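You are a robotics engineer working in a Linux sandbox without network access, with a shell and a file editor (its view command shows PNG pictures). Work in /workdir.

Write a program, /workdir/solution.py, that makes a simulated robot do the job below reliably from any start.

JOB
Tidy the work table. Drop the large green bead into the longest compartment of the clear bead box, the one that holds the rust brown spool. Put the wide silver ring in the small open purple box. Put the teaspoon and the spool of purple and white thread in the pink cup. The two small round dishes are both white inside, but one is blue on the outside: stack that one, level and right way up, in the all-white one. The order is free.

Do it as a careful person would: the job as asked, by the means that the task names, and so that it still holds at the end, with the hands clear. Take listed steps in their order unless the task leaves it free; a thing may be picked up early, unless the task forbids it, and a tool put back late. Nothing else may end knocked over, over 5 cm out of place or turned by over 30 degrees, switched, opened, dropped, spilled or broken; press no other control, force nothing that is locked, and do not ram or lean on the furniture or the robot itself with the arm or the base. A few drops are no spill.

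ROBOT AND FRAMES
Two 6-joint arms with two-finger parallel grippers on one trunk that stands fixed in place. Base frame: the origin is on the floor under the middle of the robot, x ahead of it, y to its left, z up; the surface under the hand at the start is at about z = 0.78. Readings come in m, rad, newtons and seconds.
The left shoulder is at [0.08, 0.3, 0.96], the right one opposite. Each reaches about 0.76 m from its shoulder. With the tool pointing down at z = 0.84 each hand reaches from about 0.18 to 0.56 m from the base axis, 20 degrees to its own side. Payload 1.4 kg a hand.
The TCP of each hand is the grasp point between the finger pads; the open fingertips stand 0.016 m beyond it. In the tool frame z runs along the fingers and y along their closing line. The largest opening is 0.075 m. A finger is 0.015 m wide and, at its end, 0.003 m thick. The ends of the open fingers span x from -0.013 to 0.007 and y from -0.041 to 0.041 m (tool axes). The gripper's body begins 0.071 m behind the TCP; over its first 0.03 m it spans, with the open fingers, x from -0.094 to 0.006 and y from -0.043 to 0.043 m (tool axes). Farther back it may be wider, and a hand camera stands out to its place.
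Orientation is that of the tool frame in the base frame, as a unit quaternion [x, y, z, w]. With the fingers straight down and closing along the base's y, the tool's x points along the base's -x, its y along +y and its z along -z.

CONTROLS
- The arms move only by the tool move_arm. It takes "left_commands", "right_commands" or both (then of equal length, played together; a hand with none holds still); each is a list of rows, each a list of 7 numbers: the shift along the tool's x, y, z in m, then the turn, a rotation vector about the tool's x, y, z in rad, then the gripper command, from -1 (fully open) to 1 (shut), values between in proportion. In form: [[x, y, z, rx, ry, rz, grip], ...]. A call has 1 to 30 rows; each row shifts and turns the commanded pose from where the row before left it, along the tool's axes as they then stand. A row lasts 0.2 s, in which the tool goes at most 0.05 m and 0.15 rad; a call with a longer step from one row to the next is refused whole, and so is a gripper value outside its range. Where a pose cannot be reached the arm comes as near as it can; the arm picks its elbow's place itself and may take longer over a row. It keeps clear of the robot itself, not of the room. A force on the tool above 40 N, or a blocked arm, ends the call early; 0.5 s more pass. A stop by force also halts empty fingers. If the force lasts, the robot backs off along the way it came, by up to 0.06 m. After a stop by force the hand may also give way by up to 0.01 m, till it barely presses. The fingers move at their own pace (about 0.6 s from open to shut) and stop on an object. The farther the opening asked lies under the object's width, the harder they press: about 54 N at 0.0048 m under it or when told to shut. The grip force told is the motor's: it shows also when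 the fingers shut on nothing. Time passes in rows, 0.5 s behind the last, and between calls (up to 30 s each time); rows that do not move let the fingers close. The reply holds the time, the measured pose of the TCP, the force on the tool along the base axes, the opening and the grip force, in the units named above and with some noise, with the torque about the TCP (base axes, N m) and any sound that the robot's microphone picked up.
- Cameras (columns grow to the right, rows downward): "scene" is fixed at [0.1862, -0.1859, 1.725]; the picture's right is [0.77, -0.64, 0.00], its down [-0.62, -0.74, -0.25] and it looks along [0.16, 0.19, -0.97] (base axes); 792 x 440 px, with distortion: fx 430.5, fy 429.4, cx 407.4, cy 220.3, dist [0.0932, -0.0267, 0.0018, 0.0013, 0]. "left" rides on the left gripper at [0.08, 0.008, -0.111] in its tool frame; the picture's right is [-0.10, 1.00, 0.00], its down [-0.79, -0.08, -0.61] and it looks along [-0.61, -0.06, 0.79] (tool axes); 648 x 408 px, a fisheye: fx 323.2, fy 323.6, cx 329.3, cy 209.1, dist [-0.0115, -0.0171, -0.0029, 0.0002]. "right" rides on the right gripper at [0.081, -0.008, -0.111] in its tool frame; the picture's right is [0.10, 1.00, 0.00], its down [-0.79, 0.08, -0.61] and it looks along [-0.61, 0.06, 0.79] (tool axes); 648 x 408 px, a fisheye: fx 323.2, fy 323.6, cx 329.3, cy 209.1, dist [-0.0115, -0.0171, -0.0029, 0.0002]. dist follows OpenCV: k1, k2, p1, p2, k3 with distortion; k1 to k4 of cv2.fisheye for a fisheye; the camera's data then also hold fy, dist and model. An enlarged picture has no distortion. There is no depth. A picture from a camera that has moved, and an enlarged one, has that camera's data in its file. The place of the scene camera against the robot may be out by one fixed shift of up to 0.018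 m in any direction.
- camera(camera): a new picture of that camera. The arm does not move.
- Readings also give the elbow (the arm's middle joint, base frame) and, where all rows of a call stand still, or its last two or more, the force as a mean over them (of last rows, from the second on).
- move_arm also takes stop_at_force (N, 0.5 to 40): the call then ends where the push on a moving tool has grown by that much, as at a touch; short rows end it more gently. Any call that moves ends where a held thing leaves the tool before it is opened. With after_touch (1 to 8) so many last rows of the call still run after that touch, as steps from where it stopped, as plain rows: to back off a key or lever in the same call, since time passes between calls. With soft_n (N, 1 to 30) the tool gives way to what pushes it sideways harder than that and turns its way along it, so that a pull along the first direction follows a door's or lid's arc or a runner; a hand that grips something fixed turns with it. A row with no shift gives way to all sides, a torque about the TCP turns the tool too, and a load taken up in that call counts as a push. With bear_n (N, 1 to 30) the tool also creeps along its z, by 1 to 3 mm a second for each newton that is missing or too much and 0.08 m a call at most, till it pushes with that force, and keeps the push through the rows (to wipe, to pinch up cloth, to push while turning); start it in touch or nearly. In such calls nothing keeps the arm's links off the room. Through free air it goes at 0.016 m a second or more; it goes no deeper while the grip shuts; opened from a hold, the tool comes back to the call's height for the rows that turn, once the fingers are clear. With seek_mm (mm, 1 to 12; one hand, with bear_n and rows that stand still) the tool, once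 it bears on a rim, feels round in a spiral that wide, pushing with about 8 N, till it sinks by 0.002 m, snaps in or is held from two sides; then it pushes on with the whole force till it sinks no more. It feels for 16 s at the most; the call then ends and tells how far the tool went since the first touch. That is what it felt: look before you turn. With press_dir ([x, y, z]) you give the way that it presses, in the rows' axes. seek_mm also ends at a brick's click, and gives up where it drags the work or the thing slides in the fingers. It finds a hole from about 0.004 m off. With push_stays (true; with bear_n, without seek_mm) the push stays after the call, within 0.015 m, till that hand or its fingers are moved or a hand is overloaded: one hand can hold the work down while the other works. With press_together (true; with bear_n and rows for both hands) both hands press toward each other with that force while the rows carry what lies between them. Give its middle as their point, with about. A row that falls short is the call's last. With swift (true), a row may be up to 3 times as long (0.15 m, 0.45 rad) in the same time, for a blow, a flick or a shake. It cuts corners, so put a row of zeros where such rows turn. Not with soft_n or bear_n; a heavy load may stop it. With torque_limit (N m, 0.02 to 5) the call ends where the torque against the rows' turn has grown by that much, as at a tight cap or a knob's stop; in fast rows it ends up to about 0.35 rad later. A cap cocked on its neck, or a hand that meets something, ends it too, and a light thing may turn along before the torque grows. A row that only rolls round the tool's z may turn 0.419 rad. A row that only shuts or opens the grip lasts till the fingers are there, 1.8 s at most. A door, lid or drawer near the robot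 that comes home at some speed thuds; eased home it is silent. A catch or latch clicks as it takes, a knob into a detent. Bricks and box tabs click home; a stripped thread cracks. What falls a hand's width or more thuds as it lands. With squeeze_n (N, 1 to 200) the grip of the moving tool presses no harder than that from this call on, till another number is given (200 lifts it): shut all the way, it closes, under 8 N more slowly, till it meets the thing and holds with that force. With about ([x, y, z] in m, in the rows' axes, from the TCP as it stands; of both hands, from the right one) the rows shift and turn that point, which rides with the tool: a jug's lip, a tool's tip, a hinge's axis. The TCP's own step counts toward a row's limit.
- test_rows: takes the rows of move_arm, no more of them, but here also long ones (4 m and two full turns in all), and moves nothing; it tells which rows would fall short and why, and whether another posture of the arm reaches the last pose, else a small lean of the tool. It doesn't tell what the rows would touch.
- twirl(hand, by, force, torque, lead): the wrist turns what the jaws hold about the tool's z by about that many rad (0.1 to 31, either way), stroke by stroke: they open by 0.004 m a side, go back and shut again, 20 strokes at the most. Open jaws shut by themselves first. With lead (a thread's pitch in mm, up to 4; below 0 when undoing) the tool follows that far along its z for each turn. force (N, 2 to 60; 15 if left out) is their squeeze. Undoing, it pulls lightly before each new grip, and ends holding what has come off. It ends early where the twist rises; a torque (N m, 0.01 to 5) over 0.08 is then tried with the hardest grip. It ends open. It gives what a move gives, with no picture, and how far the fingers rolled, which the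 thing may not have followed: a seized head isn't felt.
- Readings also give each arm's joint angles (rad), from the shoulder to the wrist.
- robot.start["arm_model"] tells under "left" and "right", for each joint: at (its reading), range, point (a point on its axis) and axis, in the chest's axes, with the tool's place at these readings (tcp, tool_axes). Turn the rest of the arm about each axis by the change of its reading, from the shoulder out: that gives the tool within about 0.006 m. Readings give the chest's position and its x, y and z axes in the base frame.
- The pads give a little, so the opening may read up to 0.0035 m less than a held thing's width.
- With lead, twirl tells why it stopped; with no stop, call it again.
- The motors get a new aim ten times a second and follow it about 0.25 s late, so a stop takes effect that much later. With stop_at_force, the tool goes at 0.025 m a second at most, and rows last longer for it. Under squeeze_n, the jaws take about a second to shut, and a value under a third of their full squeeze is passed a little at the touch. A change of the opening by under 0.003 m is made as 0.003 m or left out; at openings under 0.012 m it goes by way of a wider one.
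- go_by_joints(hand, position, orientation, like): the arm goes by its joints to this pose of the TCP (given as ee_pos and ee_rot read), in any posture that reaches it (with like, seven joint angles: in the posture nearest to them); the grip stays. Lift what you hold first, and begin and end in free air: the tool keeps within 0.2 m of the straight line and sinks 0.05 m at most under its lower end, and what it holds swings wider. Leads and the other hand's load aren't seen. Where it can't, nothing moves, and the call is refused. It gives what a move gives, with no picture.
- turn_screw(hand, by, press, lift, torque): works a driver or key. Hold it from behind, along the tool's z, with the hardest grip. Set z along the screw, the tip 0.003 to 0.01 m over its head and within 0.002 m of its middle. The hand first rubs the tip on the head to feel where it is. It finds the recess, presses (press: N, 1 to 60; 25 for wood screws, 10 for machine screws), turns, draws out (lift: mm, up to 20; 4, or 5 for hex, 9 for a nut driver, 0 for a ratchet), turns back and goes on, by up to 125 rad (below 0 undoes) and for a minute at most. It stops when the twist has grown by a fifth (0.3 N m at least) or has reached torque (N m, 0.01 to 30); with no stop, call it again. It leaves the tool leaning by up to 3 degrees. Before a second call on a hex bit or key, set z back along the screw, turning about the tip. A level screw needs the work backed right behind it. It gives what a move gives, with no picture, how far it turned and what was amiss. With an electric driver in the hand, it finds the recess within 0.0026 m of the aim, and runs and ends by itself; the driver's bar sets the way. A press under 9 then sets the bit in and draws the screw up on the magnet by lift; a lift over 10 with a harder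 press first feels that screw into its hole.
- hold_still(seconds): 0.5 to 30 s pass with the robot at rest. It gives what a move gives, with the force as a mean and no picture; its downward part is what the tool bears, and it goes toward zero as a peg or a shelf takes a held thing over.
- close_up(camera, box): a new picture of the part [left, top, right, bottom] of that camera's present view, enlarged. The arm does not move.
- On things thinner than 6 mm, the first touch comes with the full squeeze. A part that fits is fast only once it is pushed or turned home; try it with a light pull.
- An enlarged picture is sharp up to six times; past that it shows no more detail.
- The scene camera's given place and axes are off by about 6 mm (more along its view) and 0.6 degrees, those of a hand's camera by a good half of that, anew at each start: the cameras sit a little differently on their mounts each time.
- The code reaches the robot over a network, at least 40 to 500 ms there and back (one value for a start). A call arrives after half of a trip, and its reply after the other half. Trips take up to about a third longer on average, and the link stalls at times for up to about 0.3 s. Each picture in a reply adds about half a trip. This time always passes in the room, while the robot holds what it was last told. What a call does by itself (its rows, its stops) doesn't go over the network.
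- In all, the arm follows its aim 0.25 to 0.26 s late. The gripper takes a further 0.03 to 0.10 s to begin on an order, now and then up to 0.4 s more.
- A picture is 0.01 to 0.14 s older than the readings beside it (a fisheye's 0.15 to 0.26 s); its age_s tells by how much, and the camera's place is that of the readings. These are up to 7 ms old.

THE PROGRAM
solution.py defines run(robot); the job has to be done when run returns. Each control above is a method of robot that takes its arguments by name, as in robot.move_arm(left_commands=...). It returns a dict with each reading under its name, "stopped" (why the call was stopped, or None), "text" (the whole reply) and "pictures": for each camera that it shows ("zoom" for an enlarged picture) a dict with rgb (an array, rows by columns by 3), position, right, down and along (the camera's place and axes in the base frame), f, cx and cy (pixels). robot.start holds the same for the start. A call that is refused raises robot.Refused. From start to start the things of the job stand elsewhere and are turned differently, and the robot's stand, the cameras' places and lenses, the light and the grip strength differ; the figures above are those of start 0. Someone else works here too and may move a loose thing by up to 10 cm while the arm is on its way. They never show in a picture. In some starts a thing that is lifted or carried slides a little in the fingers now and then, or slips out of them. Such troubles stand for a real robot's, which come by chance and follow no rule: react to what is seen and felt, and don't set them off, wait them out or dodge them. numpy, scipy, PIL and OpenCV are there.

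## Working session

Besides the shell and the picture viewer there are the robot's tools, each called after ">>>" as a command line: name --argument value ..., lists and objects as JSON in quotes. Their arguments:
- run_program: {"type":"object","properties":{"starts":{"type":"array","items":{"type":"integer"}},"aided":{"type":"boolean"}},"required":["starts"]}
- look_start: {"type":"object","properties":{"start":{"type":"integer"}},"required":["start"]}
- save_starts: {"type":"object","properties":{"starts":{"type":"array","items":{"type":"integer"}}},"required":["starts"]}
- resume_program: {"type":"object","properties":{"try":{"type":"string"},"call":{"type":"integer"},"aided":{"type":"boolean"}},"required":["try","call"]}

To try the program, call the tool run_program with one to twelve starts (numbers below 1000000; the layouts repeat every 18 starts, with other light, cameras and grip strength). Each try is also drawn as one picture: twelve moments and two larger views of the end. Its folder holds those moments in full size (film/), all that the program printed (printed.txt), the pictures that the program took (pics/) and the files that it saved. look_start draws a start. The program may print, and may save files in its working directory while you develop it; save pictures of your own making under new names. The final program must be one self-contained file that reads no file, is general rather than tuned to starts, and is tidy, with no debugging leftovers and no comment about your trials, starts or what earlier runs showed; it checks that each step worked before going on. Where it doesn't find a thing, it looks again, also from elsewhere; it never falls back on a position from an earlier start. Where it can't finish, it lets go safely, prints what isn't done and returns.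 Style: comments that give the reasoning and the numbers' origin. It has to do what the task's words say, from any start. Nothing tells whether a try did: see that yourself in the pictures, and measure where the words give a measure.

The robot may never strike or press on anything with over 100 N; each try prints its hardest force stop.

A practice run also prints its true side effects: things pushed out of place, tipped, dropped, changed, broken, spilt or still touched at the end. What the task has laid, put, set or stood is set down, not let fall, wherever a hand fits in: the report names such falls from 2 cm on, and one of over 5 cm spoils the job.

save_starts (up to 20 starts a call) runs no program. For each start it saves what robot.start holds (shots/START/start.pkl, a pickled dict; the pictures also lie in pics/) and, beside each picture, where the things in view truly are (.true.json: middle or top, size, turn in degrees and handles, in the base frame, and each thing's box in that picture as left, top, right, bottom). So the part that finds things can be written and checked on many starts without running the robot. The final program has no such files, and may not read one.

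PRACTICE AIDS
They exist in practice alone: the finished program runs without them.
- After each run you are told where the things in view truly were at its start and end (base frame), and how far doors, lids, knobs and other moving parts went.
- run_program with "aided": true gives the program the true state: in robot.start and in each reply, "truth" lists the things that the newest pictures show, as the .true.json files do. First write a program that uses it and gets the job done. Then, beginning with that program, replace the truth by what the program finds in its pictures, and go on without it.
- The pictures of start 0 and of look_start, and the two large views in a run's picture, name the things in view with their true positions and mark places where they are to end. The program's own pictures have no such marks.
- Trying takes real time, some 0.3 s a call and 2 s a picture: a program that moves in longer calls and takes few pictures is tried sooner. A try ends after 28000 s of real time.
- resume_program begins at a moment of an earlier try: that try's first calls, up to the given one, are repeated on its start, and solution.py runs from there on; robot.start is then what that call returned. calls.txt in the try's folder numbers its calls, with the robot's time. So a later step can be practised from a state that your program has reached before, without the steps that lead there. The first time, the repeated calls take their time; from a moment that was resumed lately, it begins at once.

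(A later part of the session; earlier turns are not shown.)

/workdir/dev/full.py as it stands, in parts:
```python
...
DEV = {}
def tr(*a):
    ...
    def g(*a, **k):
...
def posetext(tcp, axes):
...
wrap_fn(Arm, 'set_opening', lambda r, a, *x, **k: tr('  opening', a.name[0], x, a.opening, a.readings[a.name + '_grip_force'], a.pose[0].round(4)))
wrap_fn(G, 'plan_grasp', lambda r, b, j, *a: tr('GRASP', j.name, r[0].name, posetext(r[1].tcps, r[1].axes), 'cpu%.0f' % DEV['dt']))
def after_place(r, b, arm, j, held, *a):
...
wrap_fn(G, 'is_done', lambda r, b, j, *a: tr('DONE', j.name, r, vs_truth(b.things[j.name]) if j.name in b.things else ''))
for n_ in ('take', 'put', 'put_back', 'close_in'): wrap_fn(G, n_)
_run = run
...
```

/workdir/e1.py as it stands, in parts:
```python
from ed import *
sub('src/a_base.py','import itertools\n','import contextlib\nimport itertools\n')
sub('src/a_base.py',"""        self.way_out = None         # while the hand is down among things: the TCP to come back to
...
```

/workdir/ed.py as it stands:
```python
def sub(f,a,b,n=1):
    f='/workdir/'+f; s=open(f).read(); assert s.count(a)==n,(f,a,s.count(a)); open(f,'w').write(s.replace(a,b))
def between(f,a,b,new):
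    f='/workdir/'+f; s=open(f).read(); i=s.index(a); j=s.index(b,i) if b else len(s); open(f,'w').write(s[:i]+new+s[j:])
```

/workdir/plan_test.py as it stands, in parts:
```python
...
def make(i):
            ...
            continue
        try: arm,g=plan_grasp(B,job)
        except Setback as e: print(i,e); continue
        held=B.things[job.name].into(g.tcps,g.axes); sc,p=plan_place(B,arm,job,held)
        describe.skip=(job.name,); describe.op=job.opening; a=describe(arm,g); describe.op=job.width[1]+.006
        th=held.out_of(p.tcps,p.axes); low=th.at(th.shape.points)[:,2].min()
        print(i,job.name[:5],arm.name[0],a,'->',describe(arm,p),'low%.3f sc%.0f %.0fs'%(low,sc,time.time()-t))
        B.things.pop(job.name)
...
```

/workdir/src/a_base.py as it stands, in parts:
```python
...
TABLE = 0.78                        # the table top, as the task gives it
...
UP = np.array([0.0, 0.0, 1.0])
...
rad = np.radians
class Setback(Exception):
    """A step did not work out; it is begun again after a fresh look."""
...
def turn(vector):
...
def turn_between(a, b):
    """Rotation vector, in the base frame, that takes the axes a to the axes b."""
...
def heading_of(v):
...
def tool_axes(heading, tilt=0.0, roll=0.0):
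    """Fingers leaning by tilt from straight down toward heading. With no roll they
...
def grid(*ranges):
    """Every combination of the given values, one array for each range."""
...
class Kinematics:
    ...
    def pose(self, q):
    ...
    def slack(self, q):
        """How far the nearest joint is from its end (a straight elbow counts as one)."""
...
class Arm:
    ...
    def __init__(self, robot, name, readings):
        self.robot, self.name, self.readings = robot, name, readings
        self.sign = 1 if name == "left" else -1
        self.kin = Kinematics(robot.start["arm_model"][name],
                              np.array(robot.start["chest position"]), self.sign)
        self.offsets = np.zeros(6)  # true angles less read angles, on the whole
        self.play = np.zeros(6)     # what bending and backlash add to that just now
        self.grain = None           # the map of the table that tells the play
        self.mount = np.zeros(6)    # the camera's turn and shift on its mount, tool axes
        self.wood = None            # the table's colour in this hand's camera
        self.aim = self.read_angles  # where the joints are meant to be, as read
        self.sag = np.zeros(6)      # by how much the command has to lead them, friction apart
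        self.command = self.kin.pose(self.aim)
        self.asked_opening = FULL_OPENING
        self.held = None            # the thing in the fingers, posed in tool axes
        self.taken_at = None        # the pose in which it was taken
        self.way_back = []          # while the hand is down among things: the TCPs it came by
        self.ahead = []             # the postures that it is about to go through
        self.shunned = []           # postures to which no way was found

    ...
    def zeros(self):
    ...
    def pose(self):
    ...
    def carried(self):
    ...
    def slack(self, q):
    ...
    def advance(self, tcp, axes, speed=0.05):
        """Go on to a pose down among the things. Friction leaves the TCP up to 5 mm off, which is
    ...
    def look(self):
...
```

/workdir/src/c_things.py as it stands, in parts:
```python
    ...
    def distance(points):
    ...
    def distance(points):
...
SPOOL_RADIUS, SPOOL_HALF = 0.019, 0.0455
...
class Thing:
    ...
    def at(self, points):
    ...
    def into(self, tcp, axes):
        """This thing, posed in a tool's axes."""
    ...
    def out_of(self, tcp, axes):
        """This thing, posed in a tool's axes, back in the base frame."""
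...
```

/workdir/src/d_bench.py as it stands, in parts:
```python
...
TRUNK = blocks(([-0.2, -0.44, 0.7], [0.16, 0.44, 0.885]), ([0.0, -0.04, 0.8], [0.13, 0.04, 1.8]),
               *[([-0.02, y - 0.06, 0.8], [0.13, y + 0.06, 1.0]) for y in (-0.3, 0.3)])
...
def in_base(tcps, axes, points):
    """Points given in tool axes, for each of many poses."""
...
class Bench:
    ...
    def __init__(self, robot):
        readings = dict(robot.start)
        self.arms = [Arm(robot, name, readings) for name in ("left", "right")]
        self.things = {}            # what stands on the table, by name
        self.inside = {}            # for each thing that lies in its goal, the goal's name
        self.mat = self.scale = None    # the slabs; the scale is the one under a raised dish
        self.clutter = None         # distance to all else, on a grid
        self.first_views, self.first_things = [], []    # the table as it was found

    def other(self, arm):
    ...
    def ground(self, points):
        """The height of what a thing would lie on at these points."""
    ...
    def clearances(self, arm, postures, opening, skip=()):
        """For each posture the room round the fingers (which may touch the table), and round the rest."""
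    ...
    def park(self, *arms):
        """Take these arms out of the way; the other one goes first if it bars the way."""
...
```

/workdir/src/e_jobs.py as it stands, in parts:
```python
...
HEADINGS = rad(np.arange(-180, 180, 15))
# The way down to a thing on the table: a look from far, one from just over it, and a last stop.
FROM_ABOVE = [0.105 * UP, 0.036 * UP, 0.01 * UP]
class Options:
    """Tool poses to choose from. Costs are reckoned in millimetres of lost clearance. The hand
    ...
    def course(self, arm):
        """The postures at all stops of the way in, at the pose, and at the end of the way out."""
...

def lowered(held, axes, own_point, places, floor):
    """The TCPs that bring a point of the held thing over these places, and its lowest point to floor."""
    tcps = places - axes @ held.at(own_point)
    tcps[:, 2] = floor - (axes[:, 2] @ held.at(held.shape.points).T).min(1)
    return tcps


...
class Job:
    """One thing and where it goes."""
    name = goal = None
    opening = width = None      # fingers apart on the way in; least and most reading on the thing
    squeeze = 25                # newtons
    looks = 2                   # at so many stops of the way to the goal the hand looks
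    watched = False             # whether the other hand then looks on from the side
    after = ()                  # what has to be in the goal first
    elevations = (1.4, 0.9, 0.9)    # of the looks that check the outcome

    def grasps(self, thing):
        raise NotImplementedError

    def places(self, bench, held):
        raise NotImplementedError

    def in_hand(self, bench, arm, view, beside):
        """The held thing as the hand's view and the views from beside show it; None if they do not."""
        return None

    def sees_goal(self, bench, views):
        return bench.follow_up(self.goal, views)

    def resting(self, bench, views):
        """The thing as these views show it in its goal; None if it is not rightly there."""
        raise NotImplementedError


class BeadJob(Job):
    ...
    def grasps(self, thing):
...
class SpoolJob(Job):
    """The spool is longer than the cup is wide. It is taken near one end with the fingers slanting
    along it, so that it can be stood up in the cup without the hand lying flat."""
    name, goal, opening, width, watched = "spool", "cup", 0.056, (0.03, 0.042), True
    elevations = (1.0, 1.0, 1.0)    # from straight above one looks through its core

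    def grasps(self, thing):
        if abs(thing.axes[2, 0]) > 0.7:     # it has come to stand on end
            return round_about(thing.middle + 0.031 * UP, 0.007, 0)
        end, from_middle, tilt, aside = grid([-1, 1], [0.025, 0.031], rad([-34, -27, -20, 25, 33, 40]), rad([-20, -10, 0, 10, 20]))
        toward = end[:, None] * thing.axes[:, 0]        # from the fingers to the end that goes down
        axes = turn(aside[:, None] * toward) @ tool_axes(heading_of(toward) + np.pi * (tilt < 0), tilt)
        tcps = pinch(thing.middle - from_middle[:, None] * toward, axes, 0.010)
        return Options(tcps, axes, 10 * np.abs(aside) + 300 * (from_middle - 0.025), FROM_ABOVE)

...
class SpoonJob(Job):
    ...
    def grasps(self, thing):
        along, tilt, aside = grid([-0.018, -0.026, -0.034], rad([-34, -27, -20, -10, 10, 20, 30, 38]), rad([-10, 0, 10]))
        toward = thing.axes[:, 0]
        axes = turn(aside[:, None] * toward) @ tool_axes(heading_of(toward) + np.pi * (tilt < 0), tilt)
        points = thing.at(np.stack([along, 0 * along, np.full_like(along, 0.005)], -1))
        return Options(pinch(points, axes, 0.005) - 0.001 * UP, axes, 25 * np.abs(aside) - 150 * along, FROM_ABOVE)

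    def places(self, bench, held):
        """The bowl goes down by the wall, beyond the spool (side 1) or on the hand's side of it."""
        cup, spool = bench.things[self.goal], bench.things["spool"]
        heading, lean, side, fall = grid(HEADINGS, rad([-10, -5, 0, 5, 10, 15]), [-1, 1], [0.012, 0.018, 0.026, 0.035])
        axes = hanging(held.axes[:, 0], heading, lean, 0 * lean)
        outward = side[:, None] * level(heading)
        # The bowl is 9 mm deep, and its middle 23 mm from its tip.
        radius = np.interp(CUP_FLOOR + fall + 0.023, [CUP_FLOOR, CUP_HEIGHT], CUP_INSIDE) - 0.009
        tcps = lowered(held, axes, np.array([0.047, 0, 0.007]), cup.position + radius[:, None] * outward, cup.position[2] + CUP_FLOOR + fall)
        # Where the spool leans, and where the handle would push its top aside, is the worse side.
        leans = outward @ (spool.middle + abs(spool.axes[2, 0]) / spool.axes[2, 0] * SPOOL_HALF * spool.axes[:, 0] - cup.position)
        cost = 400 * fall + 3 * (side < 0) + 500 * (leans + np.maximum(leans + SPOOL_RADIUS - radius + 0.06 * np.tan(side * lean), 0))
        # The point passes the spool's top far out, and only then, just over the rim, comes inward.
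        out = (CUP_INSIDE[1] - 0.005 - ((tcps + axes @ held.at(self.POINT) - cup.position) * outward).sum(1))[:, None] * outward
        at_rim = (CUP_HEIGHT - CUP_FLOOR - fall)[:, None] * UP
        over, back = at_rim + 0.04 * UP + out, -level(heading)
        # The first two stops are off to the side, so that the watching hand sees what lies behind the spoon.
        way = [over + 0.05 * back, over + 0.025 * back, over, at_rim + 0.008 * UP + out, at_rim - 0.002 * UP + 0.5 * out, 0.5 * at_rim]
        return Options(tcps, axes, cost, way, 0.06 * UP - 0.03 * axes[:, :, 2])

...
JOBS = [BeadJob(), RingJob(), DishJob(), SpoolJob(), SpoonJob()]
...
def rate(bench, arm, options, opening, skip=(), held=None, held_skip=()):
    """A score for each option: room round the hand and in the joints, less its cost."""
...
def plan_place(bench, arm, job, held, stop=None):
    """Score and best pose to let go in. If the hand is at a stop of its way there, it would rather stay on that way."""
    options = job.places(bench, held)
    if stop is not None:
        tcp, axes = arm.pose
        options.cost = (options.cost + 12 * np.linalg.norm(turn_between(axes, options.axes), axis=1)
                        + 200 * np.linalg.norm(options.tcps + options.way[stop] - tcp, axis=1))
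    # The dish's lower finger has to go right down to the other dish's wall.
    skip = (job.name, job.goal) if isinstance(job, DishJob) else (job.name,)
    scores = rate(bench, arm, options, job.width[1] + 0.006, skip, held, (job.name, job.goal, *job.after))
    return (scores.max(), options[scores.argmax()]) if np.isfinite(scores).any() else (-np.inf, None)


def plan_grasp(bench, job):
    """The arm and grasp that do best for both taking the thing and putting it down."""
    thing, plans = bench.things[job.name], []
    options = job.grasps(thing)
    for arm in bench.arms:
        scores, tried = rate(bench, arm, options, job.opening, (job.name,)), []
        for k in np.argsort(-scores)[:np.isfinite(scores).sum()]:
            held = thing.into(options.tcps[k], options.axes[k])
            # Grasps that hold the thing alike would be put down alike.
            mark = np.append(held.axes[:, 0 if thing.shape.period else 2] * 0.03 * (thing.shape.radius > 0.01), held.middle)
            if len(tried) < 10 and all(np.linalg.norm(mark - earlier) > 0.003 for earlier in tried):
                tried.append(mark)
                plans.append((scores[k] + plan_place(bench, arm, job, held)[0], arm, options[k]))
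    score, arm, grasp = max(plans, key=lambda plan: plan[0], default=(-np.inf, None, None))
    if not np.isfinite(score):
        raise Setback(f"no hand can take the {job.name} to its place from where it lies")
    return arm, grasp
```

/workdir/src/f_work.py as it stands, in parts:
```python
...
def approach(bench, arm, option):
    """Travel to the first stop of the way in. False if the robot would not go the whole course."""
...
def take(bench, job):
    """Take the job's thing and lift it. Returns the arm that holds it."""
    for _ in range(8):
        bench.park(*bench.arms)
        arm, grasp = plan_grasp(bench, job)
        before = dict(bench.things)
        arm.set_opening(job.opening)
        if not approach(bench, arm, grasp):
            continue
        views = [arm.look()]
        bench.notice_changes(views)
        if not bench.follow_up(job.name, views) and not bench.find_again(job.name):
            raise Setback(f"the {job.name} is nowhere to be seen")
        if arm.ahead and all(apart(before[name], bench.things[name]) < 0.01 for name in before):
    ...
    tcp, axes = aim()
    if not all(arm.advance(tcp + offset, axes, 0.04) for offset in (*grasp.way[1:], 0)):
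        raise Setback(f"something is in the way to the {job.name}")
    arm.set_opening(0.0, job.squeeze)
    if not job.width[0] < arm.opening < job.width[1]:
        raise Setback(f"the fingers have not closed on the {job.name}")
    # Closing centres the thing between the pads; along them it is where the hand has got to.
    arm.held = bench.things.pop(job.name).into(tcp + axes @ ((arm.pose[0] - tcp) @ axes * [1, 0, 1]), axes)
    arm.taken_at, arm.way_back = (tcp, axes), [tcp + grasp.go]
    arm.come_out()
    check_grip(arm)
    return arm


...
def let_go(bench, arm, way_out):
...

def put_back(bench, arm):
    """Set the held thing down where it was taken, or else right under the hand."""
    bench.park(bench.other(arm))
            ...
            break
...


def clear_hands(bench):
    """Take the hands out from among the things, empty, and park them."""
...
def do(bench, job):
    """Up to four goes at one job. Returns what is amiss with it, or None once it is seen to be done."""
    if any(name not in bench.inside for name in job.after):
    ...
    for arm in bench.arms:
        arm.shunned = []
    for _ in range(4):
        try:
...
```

```bash
cd /workdir; python3 - <<'EOF'
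from ed import *
sub('src/e_jobs.py','''leans = outward @ (spool.middle + abs(spool.axes[2, 0]) / spool.axes[2, 0] * SPOOL_HALF * spool.axes[:, 0] - cup.position)''','''leans = outward @ (spool.middle + np.sign(spool.axes[2, 0]) * SPOOL_HALF * spool.axes[:, 0] - cup.position)''')
EOF
cat > t18.py <<'EOF'
import sys; sys.argv=['x','none']
exec(open('plan_test.py').read())
for i in range(18):
    B=make(i); job=JOBS[3]; th=B.things['spool']; o=job.grasps(th); out=[]
    for arm in B.arms:
        c=o.course(arm); sl=arm.slack(c); sc=rate(B,arm,o,job.opening,('spool',))
        ok=np.flatnonzero(np.isfinite(sc)); ps=[plan_place(B,arm,job,th.into(o.tcps[k],o.axes[k]))[0] for k in ok[::max(1,len(ok)//4)]]
        out.append('%s reach %s grasp %d best %.0f place %s'%(arm.name[0],(sl>0.04).sum(1),len(ok),sc.max(),np.round(ps)))
    print(i,th.position[:2].round(2),'%.0f'%np.degrees(heading_of(th.axes[:,0])),'cup',B.things['cup'].position[:2].round(2),*out)
EOF
python3 t18.py
```

```text
0 [ 0.33 -0.01] 95 cup [ 0.46 -0.  ] l reach [30 32 32 32 30] grasp 30 best 6 place [-15. -11.  -8.  -7.  -4.] r reach [54 58 62 62 58] grasp 40 best 6 place [ -2. -15.  -8.  -7.]
1 [ 0.33 -0.04] 86 cup [ 0.44 -0.02] l reach [30 31 32 32 30] grasp 24 best 6 place [-15. -11. -10.  -7.] r reach [32 38 40 40 36] grasp 32 best 6 place [ -2. -11.  -8.  -7.]
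2 [ 0.52 -0.12] 48 cup [0.57 0.02] l reach [0 0 0 0 0] grasp 0 best -inf place [] r reach [30 30 30 30 30] grasp 30 best 6 place [-19. -19. -17. -13. -13.]
3 [ 0.41 -0.14] 104 cup [ 0.51 -0.09] l reach [26 29 30 30 28] grasp 22 best 6 place [-18. -18. -16. -12. -12.] r reach [72 94 94 95 87] grasp 71 best 6 place [ 1.  0. -2.  3. -4.]
4 [ 0.3  -0.08] -116 cup [ 0.45 -0.06] l reach [60 66 66 66 63] grasp 59 best 6 place [-2. -2. -8.  0. -4.] r reach [31 41 46 46 36] grasp 31 best 6 place [-15. -11.  -8.  -7.  -4.]
5 [ 0.35 -0.16] 84 cup [ 0.5  -0.07] l reach [24 28 28 28 28] grasp 24 best 6 place [-16. -15. -12. -10.] r reach [74 82 86 86 80] grasp 74 best 6 place [  1.   1. -11.   0.  -4.]
6 [ 0.34 -0.2 ] -16 cup [ 0.46 -0.04] l reach [18 21 22 22 20] grasp 3 best -5 place [-15. -15. -10.] r reach [39 52 55 55 47] grasp 13 best 2 place [ -1.  -2.   0. -15. -10.]
7 [ 0.54 -0.05] -37 cup [0.42 0.04] l reach [25 30 30 30 30] grasp 0 best -inf place [] r reach [34 38 40 40 38] grasp 0 best -inf place []
8 [ 0.32 -0.1 ] -86 cup [ 0.46 -0.18] l reach [30 30 30 30 30] grasp 30 best 6 place [-inf -inf -inf -inf -inf] r reach [72 82 84 84 78] grasp 72 best 6 place [  1. -15.   3.  -7.]
9 [ 0.37 -0.09] 100 cup [ 0.49 -0.04] l reach [30 30 30 30 30] grasp 30 best 6 place [-15. -12.  -9.  -7.  -5.] r reach [73 80 82 82 76] grasp 61 best 6 place [  1.  -1. -11.   0.  -4.]
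10 [ 0.35 -0.2 ] 20 cup [ 0.51 -0.15] l reach [10 12 13 13 12] grasp 5 best -0 place [ -1.  -2. -inf   3.   0.] r reach [30 40 49 50 40] grasp 13 best 1 place [-15. -15. -11. -10.  -7.]
11 [ 0.3  -0.07] 179 cup [ 0.41 -0.14] l reach [60 66 66 66 65] grasp 0 best -inf place [] r reach [62 73 75 78 69] grasp 0 best -inf place []
12 [ 0.28 -0.03] 144 cup [ 0.41 -0.09] l reach [30 30 30 30 30] grasp 0 best -inf place [] r reach [ 87 112 115 115 104] grasp 0 best -inf place []
13 [ 0.4  -0.02] -176 cup [ 0.49 -0.12] l reach [30 30 30 30 30] grasp 30 best 6 place [-23. -20. -17. -15. -13.] r reach [30 30 30 30 30] grasp 30 best 6 place [-15. -11.  -8.  -7.  -4.]
14 [ 0.34 -0.16] -157 cup [ 0.5  -0.02] l reach [26 30 32 33 30] grasp 10 best 2 place [ 1. -1. -2.  3.  0.] r reach [30 40 46 47 38] grasp 7 best -1 place [-16. -16. -16. -11. -12. -12. -12.]
15 [ 0.42 -0.13] 178 cup [0.39 0.01] l reach [18 22 22 22 20] grasp 18 best 6 place [-15. -11.  -8.  -7.  -4.] r reach [30 30 31 32 30] grasp 30 best 6 place [-15. -11.  -8.  -7.  -4.]
16 [ 0.26 -0.12] 135 cup [ 0.37 -0.1 ] l reach [30 30 30 30 30] grasp 0 best -inf place [] r reach [ 94 105 105 105 105] grasp 8 best 2 place [ -2. -15. -15. -10.]
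17 [ 0.46 -0.13] 87 cup [ 0.46 -0.02] l reach [14 17 18 18 16] grasp 0 best -inf place [] r reach [60 70 72 72 69] grasp 45 best 6 place [  1. -15.  -8. -10.  -4.]
```

```bash
cd /workdir; cat > t18.py <<'EOF'
import sys; sys.argv=['x','none']
exec(open('plan_test.py').read())
for i in (7,11,12,16):
    B=make(i); job=JOBS[3]; th=B.things['spool']; o=job.grasps(th); out=[]
    print(i,{n:(t.position[:2].round(3),int(np.degrees(heading_of(t.axes[:,0])))) for n,t in B.things.items() if np.linalg.norm(t.position-th.position)<.17})
    for arm in B.arms:
        c=o.course(arm); ok=arm.slack(c).min(0)>0.04
        r=np.array([B.clearances(arm,q[ok],job.opening,('spool',)) for q in c])
        m=np.minimum(r[:,0].min(0)-.0015,r[:,1].min(0)-.004); k=m.argmax()
        print('  ',arm.name,(r[:,:,k]*1000).round().T.tolist())
EOF
python3 t18.py; grep -h "GRASP spool" runs/010_start7/trace.txt runs/010_start12/trace.txt
```

```text
7 {'cup': (array([0.423, 0.039]), 0), 'spool': (array([ 0.537, -0.048]), -37)}
   left [[96.0, 52.0, 42.0, 39.0, 85.0], [55.0, 36.0, 12.0, 3.0, 55.0]]
   right [[97.0, 58.0, 46.0, 43.0, 84.0], [55.0, 35.0, 11.0, 2.0, 55.0]]
11 {'cup': (array([ 0.412, -0.141]), 0), 'spool': (array([ 0.296, -0.067]), 179)}
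   left [[100.0, 18.0, 2.0, 0.0, 37.0], [55.0, 26.0, 7.0, 4.0, 55.0]]
   right [[59.0, 0.0, -1.0, 0.0, 18.0], [55.0, 9.0, -12.0, -14.0, 33.0]]
12 {'cup': (array([ 0.407, -0.092]), 0), 'spool': (array([ 0.279, -0.033]), 144), 'spoon': (array([0.372, 0.057]), -171)}
   left [[100.0, 48.0, 36.0, 31.0, 62.0], [29.0, -2.0, -20.0, -20.0, 22.0]]
   right [[100.0, 48.0, 38.0, 34.0, 58.0], [55.0, 31.0, 8.0, 0.0, 55.0]]
16 {'bead': (array([ 0.383, -0.016]), 0), 'cup': (array([ 0.371, -0.103]), 0), 'spool': (array([ 0.259, -0.117]), 135), 'spoon': (array([0.228, 0.013]), 84), 'white dish': (array([ 0.26 , -0.262]), 0)}
   left [[100.0, 38.0, 19.0, 13.0, 51.0], [9.0, -2.0, -21.0, -21.0, 9.0]]
   right [[57.0, 26.0, 22.0, 20.0, 28.0], [55.0, 45.0, 31.0, 28.0, 55.0]]
383 p87 773.6 GRASP spool left [ 0.511 -0.03   0.806] h-36 t24 camz+67 cpu0
161 p42 290.4 GRASP spool right [ 0.261 -0.02   0.806] h-61 t22 camz+130 cpu1
184 p46 333.1 GRASP spool right [ 0.253 -0.031  0.805] h-78 t27 camz+124 cpu0
236 p64 410.6 GRASP spool right [ 0.271 -0.079  0.806] h122 t34 camz+137 cpu1
240 p65 416.4 GRASP spool right [ 0.292 -0.077  0.805] h108 t31 camz+63 cpu0
```

```bash
cd /workdir; python3 - <<'EOF'
from ed import *
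sub('src/e_jobs.py','''grid([-1, 1], [0.025, 0.031], rad([-34, -27, -20, 25, 33, 40]), rad([-20, -10, 0, 10, 20]))''','''grid([-1, 1], [0.0, 0.025, 0.031], SLANTS, rad([-20, -10, 0, 10, 20]))''')
sub('src/e_jobs.py','''10 * np.abs(aside) + 300 * (from_middle - 0.025), FROM_ABOVE)''','''10 * np.abs(aside) + 300 * np.abs(from_middle - 0.025) + 8 * (tilt == 0), FROM_ABOVE)''')
sub('src/e_jobs.py','''rad([-34, -27, -20, -10, 10, 20, 30, 38]), rad([-10, 0, 10]))''','''SLANTS, rad([-10, 0, 10]))''')
sub('src/e_jobs.py','''25 * np.abs(aside) - 150 * along, FROM_ABOVE)''','''25 * np.abs(aside) - 150 * along + 8 * (tilt == 0), FROM_ABOVE)''')
sub('src/e_jobs.py','''# The way down to''','''SLANTS = rad([-35, -28, -21, -14, 0, 14, 20, 26, 33, 40])      # of the fingers along a long thing
NO_PLACE = -1000.0                  # the score of a hold in which a thing cannot go into its goal
# The way down to''')
between('src/e_jobs.py','def plan_grasp(',None,'''def plan_grasp(bench, job):
    """Score, arm and grasp that do best for both taking the thing and putting it down. A grasp
    from which it cannot be put down is the last resort: it serves to lay the thing out better."""
    thing, plans = bench.things[job.name], [(-np.inf, None, None)]
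    options = job.grasps(thing)
    for arm in bench.arms:
        scores, tried = rate(bench, arm, options, job.opening, (job.name,)), []
        for k in np.argsort(-scores)[:np.isfinite(scores).sum()]:
            if scores[k] + 6 < max(plan[0] for plan in plans):      # no place scores over 6
                break
            held = thing.into(options.tcps[k], options.axes[k])
            # Grasps that hold the thing alike would be put down alike.
            mark = np.append(held.axes[:, 0 if thing.shape.period else 2] * thing.shape.radius, held.middle)
            if len(tried) < 24 and all(np.linalg.norm(mark - earlier) > 0.004 for earlier in tried):
                tried.append(mark)
                plans.append((scores[k] + max(plan_place(bench, arm, job, held)[0], NO_PLACE), arm, options[k]))
    return max(plans, key=lambda plan: plan[0])


def plan_laying(bench, arm, job):
    """A pose in which to lay the held thing down again: where it was taken or, if it cannot be
    taken to its goal from there, on free table nearby and turned so that it can."""
    def prospect(option):
        bench.things[job.name] = held.out_of(option.tcps, option.axes)
        score = plan_grasp(bench, job)[0]
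        del bench.things[job.name]
        return score

    tcp, axes, held = arm.taken_at
    back = Options(tcp[None], axes[None], np.zeros(1), FROM_ABOVE)[0]
    if prospect(back) > NO_PLACE / 2:
        return back
    x, y, swing = grid(*[np.arange(-0.16, 0.161, 0.04)] * 2, rad(np.arange(-180, 180, 30)))
    tcps = tcp + np.stack([x, y, np.full_like(x, TABLE - bench.ground(held.out_of(tcp, axes).middle))], -1)
    turned = turn(swing[:, None] * UP) @ axes
    points = in_base(tcps, turned, held.at(held.shape.points))
    room = np.minimum(bench.distance(points), TRUNK(points) - 0.04).min(1)
    options = Options(tcps, turned, 20 * np.hypot(x, y) - 200 * np.minimum(room, 0.07), FROM_ABOVE)
    fitting = (room > 0.025) & (bench.ground(points).max(1) == TABLE)
    scores = np.full(len(x), -np.inf)
    scores[fitting] = rate(bench, arm, options[fitting], job.opening)
    # The best spot for each way of turning it.
    spots = [np.where(swing == angle, scores, -np.inf).argmax() for angle in np.unique(swing[np.isfinite(scores)])]
    return max([options[k] for k in spots], key=prospect, default=back)


''')
sub('src/f_work.py','''        arm, grasp = plan_grasp(bench, job)
        before''','''        _, arm, grasp = plan_grasp(bench, job)
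        if grasp is None:
            raise Setback(f"no hand can take the {job.name} where it lies")
        before''')
sub('src/f_work.py','''arm.taken_at, arm.way_back = (tcp, axes), [''','''arm.taken_at, arm.way_back = (tcp, axes, arm.held), [''')
between('src/f_work.py','def put_back(','def clear_hands','''def lay_down(bench, arm):
    """Set the held thing down on a spot from which it can be taken anew, or else right under the hand."""
    bench.park(bench.other(arm))
    job = next(job for job in JOBS if job.name == arm.held.name)
    any(approach(bench, arm, plan_laying(bench, arm, job)) for _ in range(3))
    arm.look()
    (tcp, axes), thing = arm.kin.pose(arm.intended), arm.carried()
    drop = thing.at(thing.shape.points)[:, 2].min() - bench.ground(thing.middle) - 0.002
    for rest in (0.04, 0.025, 0.01, 0.0):
        if rest < drop and not arm.advance(tcp - (drop - rest) * UP, axes):
            break
    let_go(bench, arm, arm.pose[0] - 0.04 * axes[:, 2] + 0.02 * UP)


''')
sub('src/f_work.py','put_back(bench, arm)','lay_down(bench, arm)')
sub('src/f_work.py','''Up to four goes at one job.''','''Up to five goes at one job.''')
sub('src/f_work.py','''        arm.shunned = []
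    for _ in range(4):''','''        arm.shunned = []
    for _ in range(5):''')
sub('src/a_base.py','''# the pose in which it was taken''','''# the pose in which it was taken, and how it was held then''')
sub('dev/full.py',"'put_back'","'lay_down'")
sub('dev/full.py',"tr('GRASP', j.name, r[0].name, posetext(r[1].tcps, r[1].axes), 'cpu%.0f' % DEV['dt'])","tr('GRASP' if not any(x.held for x in b.arms) else '  prospect', j.name, '%.0f' % r[0], r[1] and r[1].name, r[1] and posetext(r[2].tcps, r[2].axes), 'cpu%.0f' % DEV['dt'])")
s=open('plan_test.py').read()
s=s.replace("""        try: arm,g=plan_grasp(B,job)
        except Setback as e: print(i,e); continue
""","""        tot,arm,g=plan_grasp(B,job)
        if g is None: print(i,job.name,'NO GRASP'); continue
        if tot<-500:
            arm.held=B.things.pop(job.name).into(g.tcps,g.axes); arm.taken_at=(g.tcps,g.axes,arm.held); o=plan_laying(B,arm,job)
            B.things[job.name]=th=arm.held.out_of(o.tcps,o.axes); arm.held=None
            tot,arm,g2=plan_grasp(B,job); print(i,job.name,'RELAY',(o.tcps-g.tcps).round(2),np.degrees(turn_between(g.axes,o.axes)[2]).round(),round(tot)); g=g2
""").replace("sc%.0f %.0fs'%(low,sc,","sc%.0f tot%.0f %.0fs'%(low,sc,tot,")
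open('plan_test.py','w').write(s)
EOF
(python3 plan_test.py spo 0 1 2 3 4 5 6 7 8 > v/a.txt 2>&1 &  python3 plan_test.py spo 9 10 11 12 13 14 15 16 17 > v/b.txt 2>&1; wait); cat v/a.txt v/b.txt
```

```text
0 spool r z0.806 h95 t21 camz+132 sl0.04 f19 r27 -> z0.863 h-15 t63 camz-21 sl0.60 f9 r34 low0.787 sc0 tot-1 7s
0 spoon r z0.796 h-18 t14 camz+127 sl0.45 f44 r22 -> z0.891 h-29 t71 camz-40 sl0.34 f12 r41 low0.802 sc-2 tot-0 1s
1 spool r z0.805 h-52 t28 camz+124 sl0.42 f10 r33 -> z0.857 h-15 t63 camz-21 sl0.59 f6 r28 low0.787 sc-2 tot-3 6s
1 spoon l z0.796 h4 t14 camz+127 sl0.05 f233 r4 -> z0.893 h-105 t76 camz-51 sl0.26 f11 r31 low0.796 sc1 tot-12 1s
2 spool r z0.806 h48 t32 camz+50 sl0.68 f61 r34 -> z0.885 h-24 t57 camz+126 sl0.14 f8 r55 low0.802 sc-13 tot-10 1s
2 spoon l z0.796 h-109 t20 camz+132 sl0.24 f47 r38 -> z0.893 h-75 t74 camz-46 sl0.55 f10 r36 low0.796 sc1 tot2 2s
3 spool r z0.806 h104 t27 camz+136 sl0.66 f50 r39 -> z0.862 h-14 t62 camz-19 sl0.76 f8 r36 low0.787 sc3 tot7 6s
3 spoon NO GRASP
4 spool l z0.806 h-116 t27 camz+136 sl0.22 f19 r31 -> z0.862 h-59 t61 camz-19 sl0.79 f8 r36 low0.787 sc3 tot7 5s
4 spoon l z0.796 h57 t14 camz+127 sl0.69 f225 r23 -> z0.891 h-105 t76 camz-51 sl0.30 f10 r29 low0.802 sc-2 tot-0 3s
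5 spool r z0.806 h84 t27 camz+136 sl0.39 f182 r39 -> z0.862 h75 t61 camz-19 sl0.66 f8 r36 low0.787 sc3 tot7 6s
5 spoon l z0.796 h-43 t32 camz+50 sl0.68 f163 r43 -> z0.904 h-105 t67 camz+117 sl0.14 f8 r45 low0.796 sc-3 tot-2 2s
6 spool r z0.805 h122 t28 camz+124 sl0.55 f45 r38 -> z0.857 h59 t63 camz-21 sl0.87 f6 r28 low0.787 sc-2 tot0 4s
6 spoon l z0.796 h-121 t21 camz+132 sl0.45 f27 r32 -> z0.893 h-105 t74 camz-46 sl0.30 f10 r36 low0.796 sc1 tot2 2s
7 spool r z0.806 h-2 t17 camz+87 sl0.34 f49 r23 -> z0.891 h-29 t76 camz+104 sl0.22 f5 r34 low0.810 sc-18 tot-18 1s
7 spoon l z0.796 h93 t13 camz+127 sl0.72 f26 r18 -> z0.891 h-90 t76 camz-51 sl0.38 f10 r27 low0.802 sc-2 tot-2 1s
8 spool r z0.806 h93 t27 camz+136 sl0.32 f38 r39 -> z0.862 h-29 t62 camz-19 sl0.63 f8 r36 low0.787 sc3 tot7 5s
8 spoon NO GRASP
9 spool r z0.806 h99 t21 camz+132 sl0.43 f17 r27 -> z0.863 h-29 t63 camz-21 sl0.50 f9 r34 low0.787 sc0 tot4 7s
9 spoon l z0.796 h31 t14 camz+127 sl0.37 f225 r54 -> z0.893 h-90 t76 camz-51 sl0.47 f11 r31 low0.796 sc1 tot2 3s
10 spool l z0.805 h-12 t33 camz+127 sl0.22 f55 r23 -> z0.862 h-59 t61 camz-19 sl0.49 f8 r36 low0.787 sc3 tot-1 3s
10 spoon r z0.795 h59 t39 camz+34 sl0.49 f207 r25 -> z0.905 h-45 t60 camz+125 sl0.28 f11 r55 low0.796 sc1 tot1 2s
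11 spool r z0.805 h0 t0 camz+111 sl0.77 f15 r19 -> z0.886 h-45 t84 camz+91 sl0.10 f2 r16 low0.810 sc-31 tot-37 1s
11 spoon r z0.796 h95 t17 camz+125 sl0.32 f23 r25 -> z0.893 h-29 t76 camz-51 sl0.33 f11 r31 low0.796 sc1 tot-3 2s
12 spool r z0.806 h144 t14 camz+88 sl0.33 f42 r22 -> z0.891 h-29 t76 camz+104 sl0.21 f5 r34 low0.810 sc-16 tot-14 2s
12 spoon l z0.796 h-136 t17 camz+125 sl0.40 f29 r41 -> z0.893 h-105 t76 camz-51 sl0.38 f11 r31 low0.796 sc1 tot-4 1s
13 spool r z0.805 h4 t39 camz+34 sl0.83 f57 r32 -> z0.879 h90 t50 camz+133 sl0.44 f7 r44 low0.796 sc-4 tot0 3s
13 spoon r z0.796 h-20 t20 camz+132 sl0.25 f22 r38 -> z0.893 h-45 t74 camz-46 sl0.26 f10 r36 low0.796 sc1 tot2 3s
14 spool l z0.805 h-18 t28 camz+124 sl0.42 f242 r25 -> z0.863 h-89 t63 camz-21 sl0.50 f8 r34 low0.787 sc0 tot0 5s
14 spoon l z0.796 h-116 t14 camz+127 sl0.51 f22 r28 -> z0.893 h-90 t76 camz-51 sl0.42 f11 r31 low0.796 sc1 tot2 2s
15 spool r z0.805 h-2 t39 camz+34 sl0.70 f42 r35 -> z0.879 h-29 t50 camz+133 sl0.52 f7 r55 low0.796 sc-4 tot0 5s
15 spoon l z0.796 h-90 t14 camz+127 sl0.27 f8 r28 -> z0.893 h-90 t76 camz-51 sl0.47 f11 r31 low0.796 sc1 tot2 2s
16 spool r z0.806 h110 t23 camz+130 sl0.78 f8 r19 -> z0.863 h-29 t63 camz-21 sl0.45 f8 r28 low0.787 sc0 tot-1 3s
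16 spoon r z0.795 h95 t41 camz+33 sl0.57 f71 r24 -> z0.899 h-29 t45 camz+135 sl0.30 f8 r51 low0.796 sc0 tot-3 2s
17 spool r z0.806 h86 t20 camz+132 sl0.33 f22 r27 -> z0.863 h-15 t63 camz-21 sl0.62 f9 r34 low0.787 sc0 tot4 5s
17 spoon NO GRASP
```

```bash
cd /workdir; python3 - <<'EOF'
from ed import *
sub('src/e_jobs.py','''    return (scores.max(), options[scores.argmax()]) if np.isfinite(scores).any() else (-np.inf, None)''','''    least = job.least_place if stop is None and job.name not in bench.laid_anew else -np.inf
    return (scores.max(), options[scores.argmax()]) if (scores > least).any() else (-np.inf, None)''')
sub('src/e_jobs.py','''    after = ()                  #''','''    least_place = -np.inf       # with no better score for its place, the thing is first laid out anew
    after = ()                  #''')
sub('src/e_jobs.py','''0.056, (0.03, 0.042), True
''','''0.056, (0.03, 0.042), True
    least_place = -15           # that of a fall of 2.5 cm
''')
sub('src/d_bench.py','''        self.mat = self.scale''','''        self.laid_anew = set()      # the names of those that were taken and laid down again
        self.mat = self.scale''')
sub('src/f_work.py','''    arm.look()
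    (tcp, axes), thing''','''    bench.laid_anew.add(job.name)
    arm.look()
    (tcp, axes), thing''')
EOF
cat > t18.py <<'EOF'
import sys; sys.argv=['x','none']
exec(open('plan_test.py').read())
for i in (1,3,8,17):
    B=make(i); job=JOBS[4]; th=B.things['spoon']; o=job.grasps(th); out=[]
    print(i,{n:(t.position.round(3),int(np.degrees(heading_of(t.axes[:,0])))) for n,t in B.things.items() if np.linalg.norm(t.position-th.position)<.17})
    for arm in B.arms:
        c=o.course(arm); ok=arm.slack(c).min(0)>0.04; print('  ',(arm.slack(c)>.04).sum(1))
        if not ok.any(): continue
        r=np.array([B.clearances(arm,q[ok],job.opening,('spoon',)) for q in c])
        m=np.minimum(r[:,0].min(0)-.0015,r[:,1].min(0)-.004); k=m.argmax()
        print('  ',arm.name,(r[:,:,k]*1000).round().T.tolist())
print(B.arms[0].kin.limits)
EOF
python3 t18.py
```

```text
1 {'bead': (array([0.443, 0.047, 0.78 ]), 0), 'purple box': (array([0.374, 0.21 , 0.78 ]), -48), 'cup': (array([ 0.436, -0.024,  0.78 ]), 0), 'spool': (array([ 0.333, -0.04 ,  0.78 ]), 86), 'spoon': (array([0.312, 0.058, 0.78 ]), 5)}
   [87 87 87 87 87]
   left [[157.0, 40.0, 27.0, 24.0, 51.0], [50.0, 50.0, 33.0, 28.0, 50.0]]
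   [71 74 74 74 74]
   right [[157.0, 40.0, 27.0, 24.0, 51.0], [50.0, 50.0, 33.0, 28.0, 50.0]]
3 {'cup': (array([ 0.507, -0.092,  0.78 ]), 0), 'spool': (array([ 0.407, -0.144,  0.78 ]), 104), 'spoon': (array([0.396, 0.009, 0.78 ]), -178)}
   [0 1 2 2 0]
   [0 0 0 0 0]
8 {'bead': (array([0.456, 0.15 , 0.78 ]), 0), 'spool': (array([ 0.318, -0.095,  0.78 ]), -86), 'spoon': (array([ 0.454, -0.008,  0.78 ]), -157)}
   [0 0 0 0 0]
   [0 0 0 0 0]
17 {'purple box': (array([0.405, 0.16 , 0.78 ]), 103), 'cup': (array([ 0.461, -0.023,  0.78 ]), 0), 'spoon': (array([0.419, 0.067, 0.78 ]), 180)}
   [0 1 2 2 0]
   [0 0 0 0 0]
[[-2.58309  3.01942]
 [-1.53589  2.05949]
 [ 0.03491  3.05433]
 [-1.53589  1.53589]
 [ 0.03491  3.10669]
 [-2.05949  2.05949]]
```

```bash
cd /workdir; python3 - <<'EOF'
from ed import *
sub('src/e_jobs.py','''SLANTS = rad([-35, -28, -21, -14, 0, 14, 20, 26, 33, 40])      # of the fingers along a long thing
''','''SLANTS = rad([-25, -10, 0, 8, 14, 20, 27, 34, 40])      # of the fingers along a long thing
''')
sub('src/e_jobs.py','''def lowered(''','''def slanting(toward, camera, slant, aside):
    """Tool axes for a long thing that lies along toward: the fingers slant that way and lean
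    aside round it; the camera is ahead of them (1) or behind them (-1)."""
    return turn(aside[:, None] * toward) @ tool_axes(heading_of(toward) + np.pi * (camera > 0), -camera * slant)


def lowered(''')
sub('src/e_jobs.py','''        end, from_middle, tilt, aside = grid([-1, 1], [0.0, 0.025, 0.031], SLANTS, rad([-20, -10, 0, 10, 20]))''','''        end, from_middle, camera, slant, aside = grid([-1, 1], [0.0, 0.025, 0.031], [-1, 1], SLANTS, rad([-20, -10, 0, 10, 20]))''')
sub('src/e_jobs.py','''        axes = turn(aside[:, None] * toward) @ tool_axes(heading_of(toward) + np.pi * (tilt < 0), tilt)
        tcps''','''        axes = slanting(toward, camera, slant, aside)
        tcps''')
sub('src/e_jobs.py','''300 * np.abs(from_middle - 0.025) + 8 * (tilt == 0), FROM''','''300 * np.abs(from_middle - 0.025) + 20 * np.maximum(0.3 - slant, 0), FROM''')
sub('src/e_jobs.py','''        along, tilt, aside = grid([-0.018, -0.026, -0.034], SLANTS, rad([-10, 0, 10]))
        toward = thing.axes[:, 0]
        axes = turn(aside[:, None] * toward) @ tool_axes(heading_of(toward) + np.pi * (tilt < 0), tilt)
''','''        along, camera, slant, aside = grid([-0.018, -0.026, -0.034], [-1, 1], SLANTS, rad([-10, 0, 10]))
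        axes = slanting(thing.axes[:, 0], camera, slant, aside)
''')
sub('src/e_jobs.py','''- 150 * along + 8 * (tilt == 0), FROM''','''- 150 * along + 20 * np.maximum(0.1 - slant, 0), FROM''')
s=open('plan_test.py').read()
s=s.replace("arm.held=None\n","arm.held=None; B.laid_anew.add(job.name)\n")
open('plan_test.py','w').write(s)
EOF
(python3 plan_test.py spo 1 2 3 6 7 8 > v/a.txt 2>&1 &  python3 plan_test.py spo 11 12 15 16 17 > v/b.txt 2>&1; wait); cat v/a.txt v/b.txt
```

```text
1 spool r z0.805 h-50 t27 camz+124 sl0.43 f11 r34 -> z0.857 h0 t64 camz-23 sl0.80 f6 r25 low0.787 sc-2 tot-2 7s
1 spoon l z0.795 h0 t0 camz+111 sl0.73 f29 r22 -> z0.899 h-105 t80 camz+98 sl0.15 f8 r35 low0.802 sc-7 tot-9 1s
2 spool r z0.806 h48 t34 camz+47 sl0.69 f60 r32 -> z0.885 h-24 t56 camz+127 sl0.14 f9 r55 low0.802 sc-13 tot-9 2s
2 spoon l z0.796 h-110 t19 camz+132 sl0.23 f47 r37 -> z0.893 h-89 t74 camz-49 sl0.33 f10 r34 low0.796 sc1 tot2 3s
3 spool r z0.806 h104 t34 camz+137 sl0.65 f48 r27 -> z0.864 h-45 t55 camz-4 sl0.42 f9 r39 low0.787 sc3 tot7 6s
3 spoon l z0.795 h-126 t12 camz+119 sl0.28 f36 r31 -> z0.890 h-90 t77 camz-53 sl0.48 f10 r26 low0.802 sc-2 tot-7 1s
6 spool r z0.805 h120 t27 camz+124 sl0.56 f43 r40 -> z0.863 h-29 t64 camz-23 sl0.46 f8 r26 low0.787 sc0 tot0 5s
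6 spoon l z0.796 h-121 t20 camz+132 sl0.44 f28 r34 -> z0.893 h-105 t75 camz-49 sl0.28 f10 r34 low0.796 sc1 tot2 3s
7 spool r z0.806 h-11 t22 camz+76 sl0.38 f42 r11 -> z0.891 h-29 t70 camz+113 sl0.32 f10 r41 low0.810 sc-13 tot-18 2s
7 spoon l z0.796 h93 t8 camz+121 sl0.75 f29 r25 -> z0.890 h-90 t77 camz-53 sl0.38 f10 r26 low0.802 sc-2 tot1 2s
8 spool r z0.806 h93 t34 camz+137 sl0.37 f38 r27 -> z0.864 h-45 t55 camz-4 sl0.59 f9 r53 low0.787 sc3 tot7 6s
8 spoon l z0.795 h-67 t9 camz+109 sl0.27 f86 r55 -> z0.895 h-14 t80 camz-60 sl0.47 f17 r25 low0.810 sc-7 tot-14 1s
11 spool l z0.805 h-129 t12 camz+119 sl0.37 f5 r7 -> z0.872 h-29 t70 camz-37 sl0.71 f8 r25 low0.796 sc-10 tot-24 4s
11 spoon r z0.796 h95 t17 camz+125 sl0.32 f23 r25 -> z0.893 h-29 t76 camz-51 sl0.33 f11 r31 low0.796 sc1 tot-3 3s
12 spool r z0.806 h144 t20 camz+77 sl0.27 f35 r9 -> z0.891 h-29 t70 camz+113 sl0.32 f10 r41 low0.810 sc-13 tot-17 3s
12 spoon l z0.796 h-171 t8 camz+121 sl0.41 f31 r55 -> z0.890 h-105 t77 camz-53 sl0.38 f10 r26 low0.802 sc-2 tot-1 2s
15 spool r z0.805 h-2 t39 camz+34 sl0.70 f42 r35 -> z0.879 h-29 t50 camz+133 sl0.52 f7 r55 low0.796 sc-4 tot0 6s
15 spoon l z0.796 h-90 t14 camz+127 sl0.27 f8 r28 -> z0.893 h-90 t76 camz-51 sl0.47 f11 r31 low0.796 sc1 tot2 2s
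16 spool r z0.806 h109 t22 camz+130 sl0.77 f8 r19 -> z0.863 h-29 t64 camz-23 sl0.43 f8 r26 low0.787 sc0 tot-1 4s
16 spoon r z0.795 h95 t41 camz+33 sl0.57 f71 r24 -> z0.899 h-29 t45 camz+135 sl0.30 f8 r51 low0.796 sc0 tot-3 3s
17 spool r z0.806 h86 t19 camz+132 sl0.33 f24 r29 -> z0.863 h-15 t64 camz-23 sl0.60 f8 r32 low0.787 sc0 tot4 5s
17 spoon l z0.795 h-128 t12 camz+119 sl0.30 f23 r23 -> z0.890 h-45 t77 camz-53 sl0.62 f10 r26 low0.802 sc-2 tot-9 1s
```

```bash
cd /workdir; python3 - <<'EOF'
from ed import *
sub('src/e_jobs.py','''    least = job.least_place if stop is None and job.name not in bench.laid_anew else -np.inf
    return (scores.max(), options[scores.argmax()]) if (scores > least).any() else (-np.inf, None)''','''    least = job.least_score(bench) if stop is None else NO_PLACE
    return (scores.max(), options[scores.argmax()]) if (scores > least).any() else (-np.inf, None)''')
sub('src/e_jobs.py','''    least_place = -np.inf       # with no better score for its place, the thing is first laid out anew
''','')
sub('src/e_jobs.py','''    least_place = -15           # that of a fall of 2.5 cm
''','')
sub('src/e_jobs.py','''    def in_hand(self, bench, arm, view, beside):
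        """The held''','''    def least_score(self, bench):
        """With no better score for its place, the thing is rather laid out anew and taken again."""
        return NO_PLACE

    def in_hand(self, bench, arm, view, beside):
        """The held''')
sub('src/e_jobs.py','''    def in_hand(self, bench, arm, view, beside):
        spool =''','''    def least_score(self, bench):
        return NO_PLACE if self.name in bench.laid_anew else -16        # that of a fall of 2.5 cm

    def in_hand(self, bench, arm, view, beside):
        spool =''')
between('src/e_jobs.py','def plan_grasp(','def plan_laying','''def plan_grasp(bench, job):
    """Score, arm and grasp that do best for both taking the thing and putting it down. The score
    is minus infinity if the grasp only serves to lay the thing out anew."""
    thing, best, plan = bench.things[job.name], -np.inf, (-np.inf, None, None)
    options = job.grasps(thing)
    for arm in bench.arms:
        scores, tried = rate(bench, arm, options, job.opening, (job.name,)), []
        for k in np.argsort(-scores):
            if scores[k] + 6 <= best or len(tried) == 24:       # no place scores over 6
                break
            held = thing.into(options.tcps[k], options.axes[k])
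            # Grasps that hold the thing alike would be put down alike.
            mark = np.append(held.axes[:, 0 if thing.shape.period else 2] * thing.shape.radius, held.middle)
            if all(np.linalg.norm(mark - earlier) > 0.004 for earlier in tried):
                tried.append(mark)
                place = plan_place(bench, arm, job, held)[0]
                if scores[k] + max(place, job.least_score(bench)) > best:
                    best, plan = scores[k] + max(place, job.least_score(bench)), (scores[k] + place, arm, options[k])
    return plan


''')
sub('src/e_jobs.py','if prospect(back) > NO_PLACE / 2:','if np.isfinite(prospect(back)):')
EOF
(python3 plan_test.py spo 1 2 7 > v/a.txt 2>&1 &  python3 plan_test.py spo 11 12 15 > v/b.txt 2>&1; wait); cat v/a.txt v/b.txt; ./build.sh dev/full.py
```

```text
1 spool r z0.805 h-50 t27 camz+124 sl0.43 f11 r34 -> z0.857 h0 t64 camz-23 sl0.80 f6 r25 low0.787 sc-2 tot-2 8s
1 spoon l z0.795 h0 t0 camz+111 sl0.73 f29 r22 -> z0.899 h-105 t80 camz+98 sl0.15 f8 r35 low0.802 sc-7 tot-9 1s
2 spool r z0.806 h48 t34 camz+47 sl0.69 f60 r32 -> z0.885 h-24 t56 camz+127 sl0.14 f9 r55 low0.802 sc-13 tot-9 2s
2 spoon l z0.796 h-110 t19 camz+132 sl0.23 f47 r37 -> z0.893 h-89 t74 camz-49 sl0.33 f10 r34 low0.796 sc1 tot2 4s
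7 spool RELAY [-0.16 -0.04  0.  ] 0.0 7
7 spool r z0.806 h-36 t34 camz+137 sl0.60 f37 r27 -> z0.864 h-14 t55 camz-4 sl0.57 f9 r53 low0.787 sc3 tot7 64s
7 spoon l z0.796 h93 t8 camz+121 sl0.75 f29 r25 -> z0.890 h-90 t77 camz-53 sl0.38 f10 r26 low0.802 sc-2 tot1 2s
11 spool RELAY [0.08 0.04 0.  ] -120.0 7
11 spool l z0.806 h-121 t27 camz+135 sl0.44 f21 r27 -> z0.862 h-75 t63 camz-21 sl0.69 f8 r33 low0.787 sc3 tot7 62s
11 spoon r z0.796 h95 t17 camz+125 sl0.32 f23 r25 -> z0.893 h-29 t76 camz-51 sl0.33 f11 r31 low0.796 sc1 tot-3 3s
12 spool RELAY [ 0.   -0.08  0.  ] -30.0 7
12 spool r z0.806 h114 t34 camz+137 sl0.79 f21 r27 -> z0.864 h-45 t55 camz-4 sl0.39 f9 r41 low0.787 sc3 tot7 52s
12 spoon l z0.796 h-171 t8 camz+121 sl0.41 f31 r55 -> z0.890 h-105 t77 camz-53 sl0.38 f10 r26 low0.802 sc-2 tot-1 2s
15 spool r z0.805 h-2 t39 camz+34 sl0.70 f42 r35 -> z0.879 h-29 t50 camz+133 sl0.52 f7 r55 low0.796 sc-4 tot0 4s
15 spoon l z0.796 h-90 t14 camz+127 sl0.27 f8 r28 -> z0.893 h-90 t76 camz-51 sl0.47 f11 r31 low0.796 sc1 tot2 2s
2076 solution.py
```

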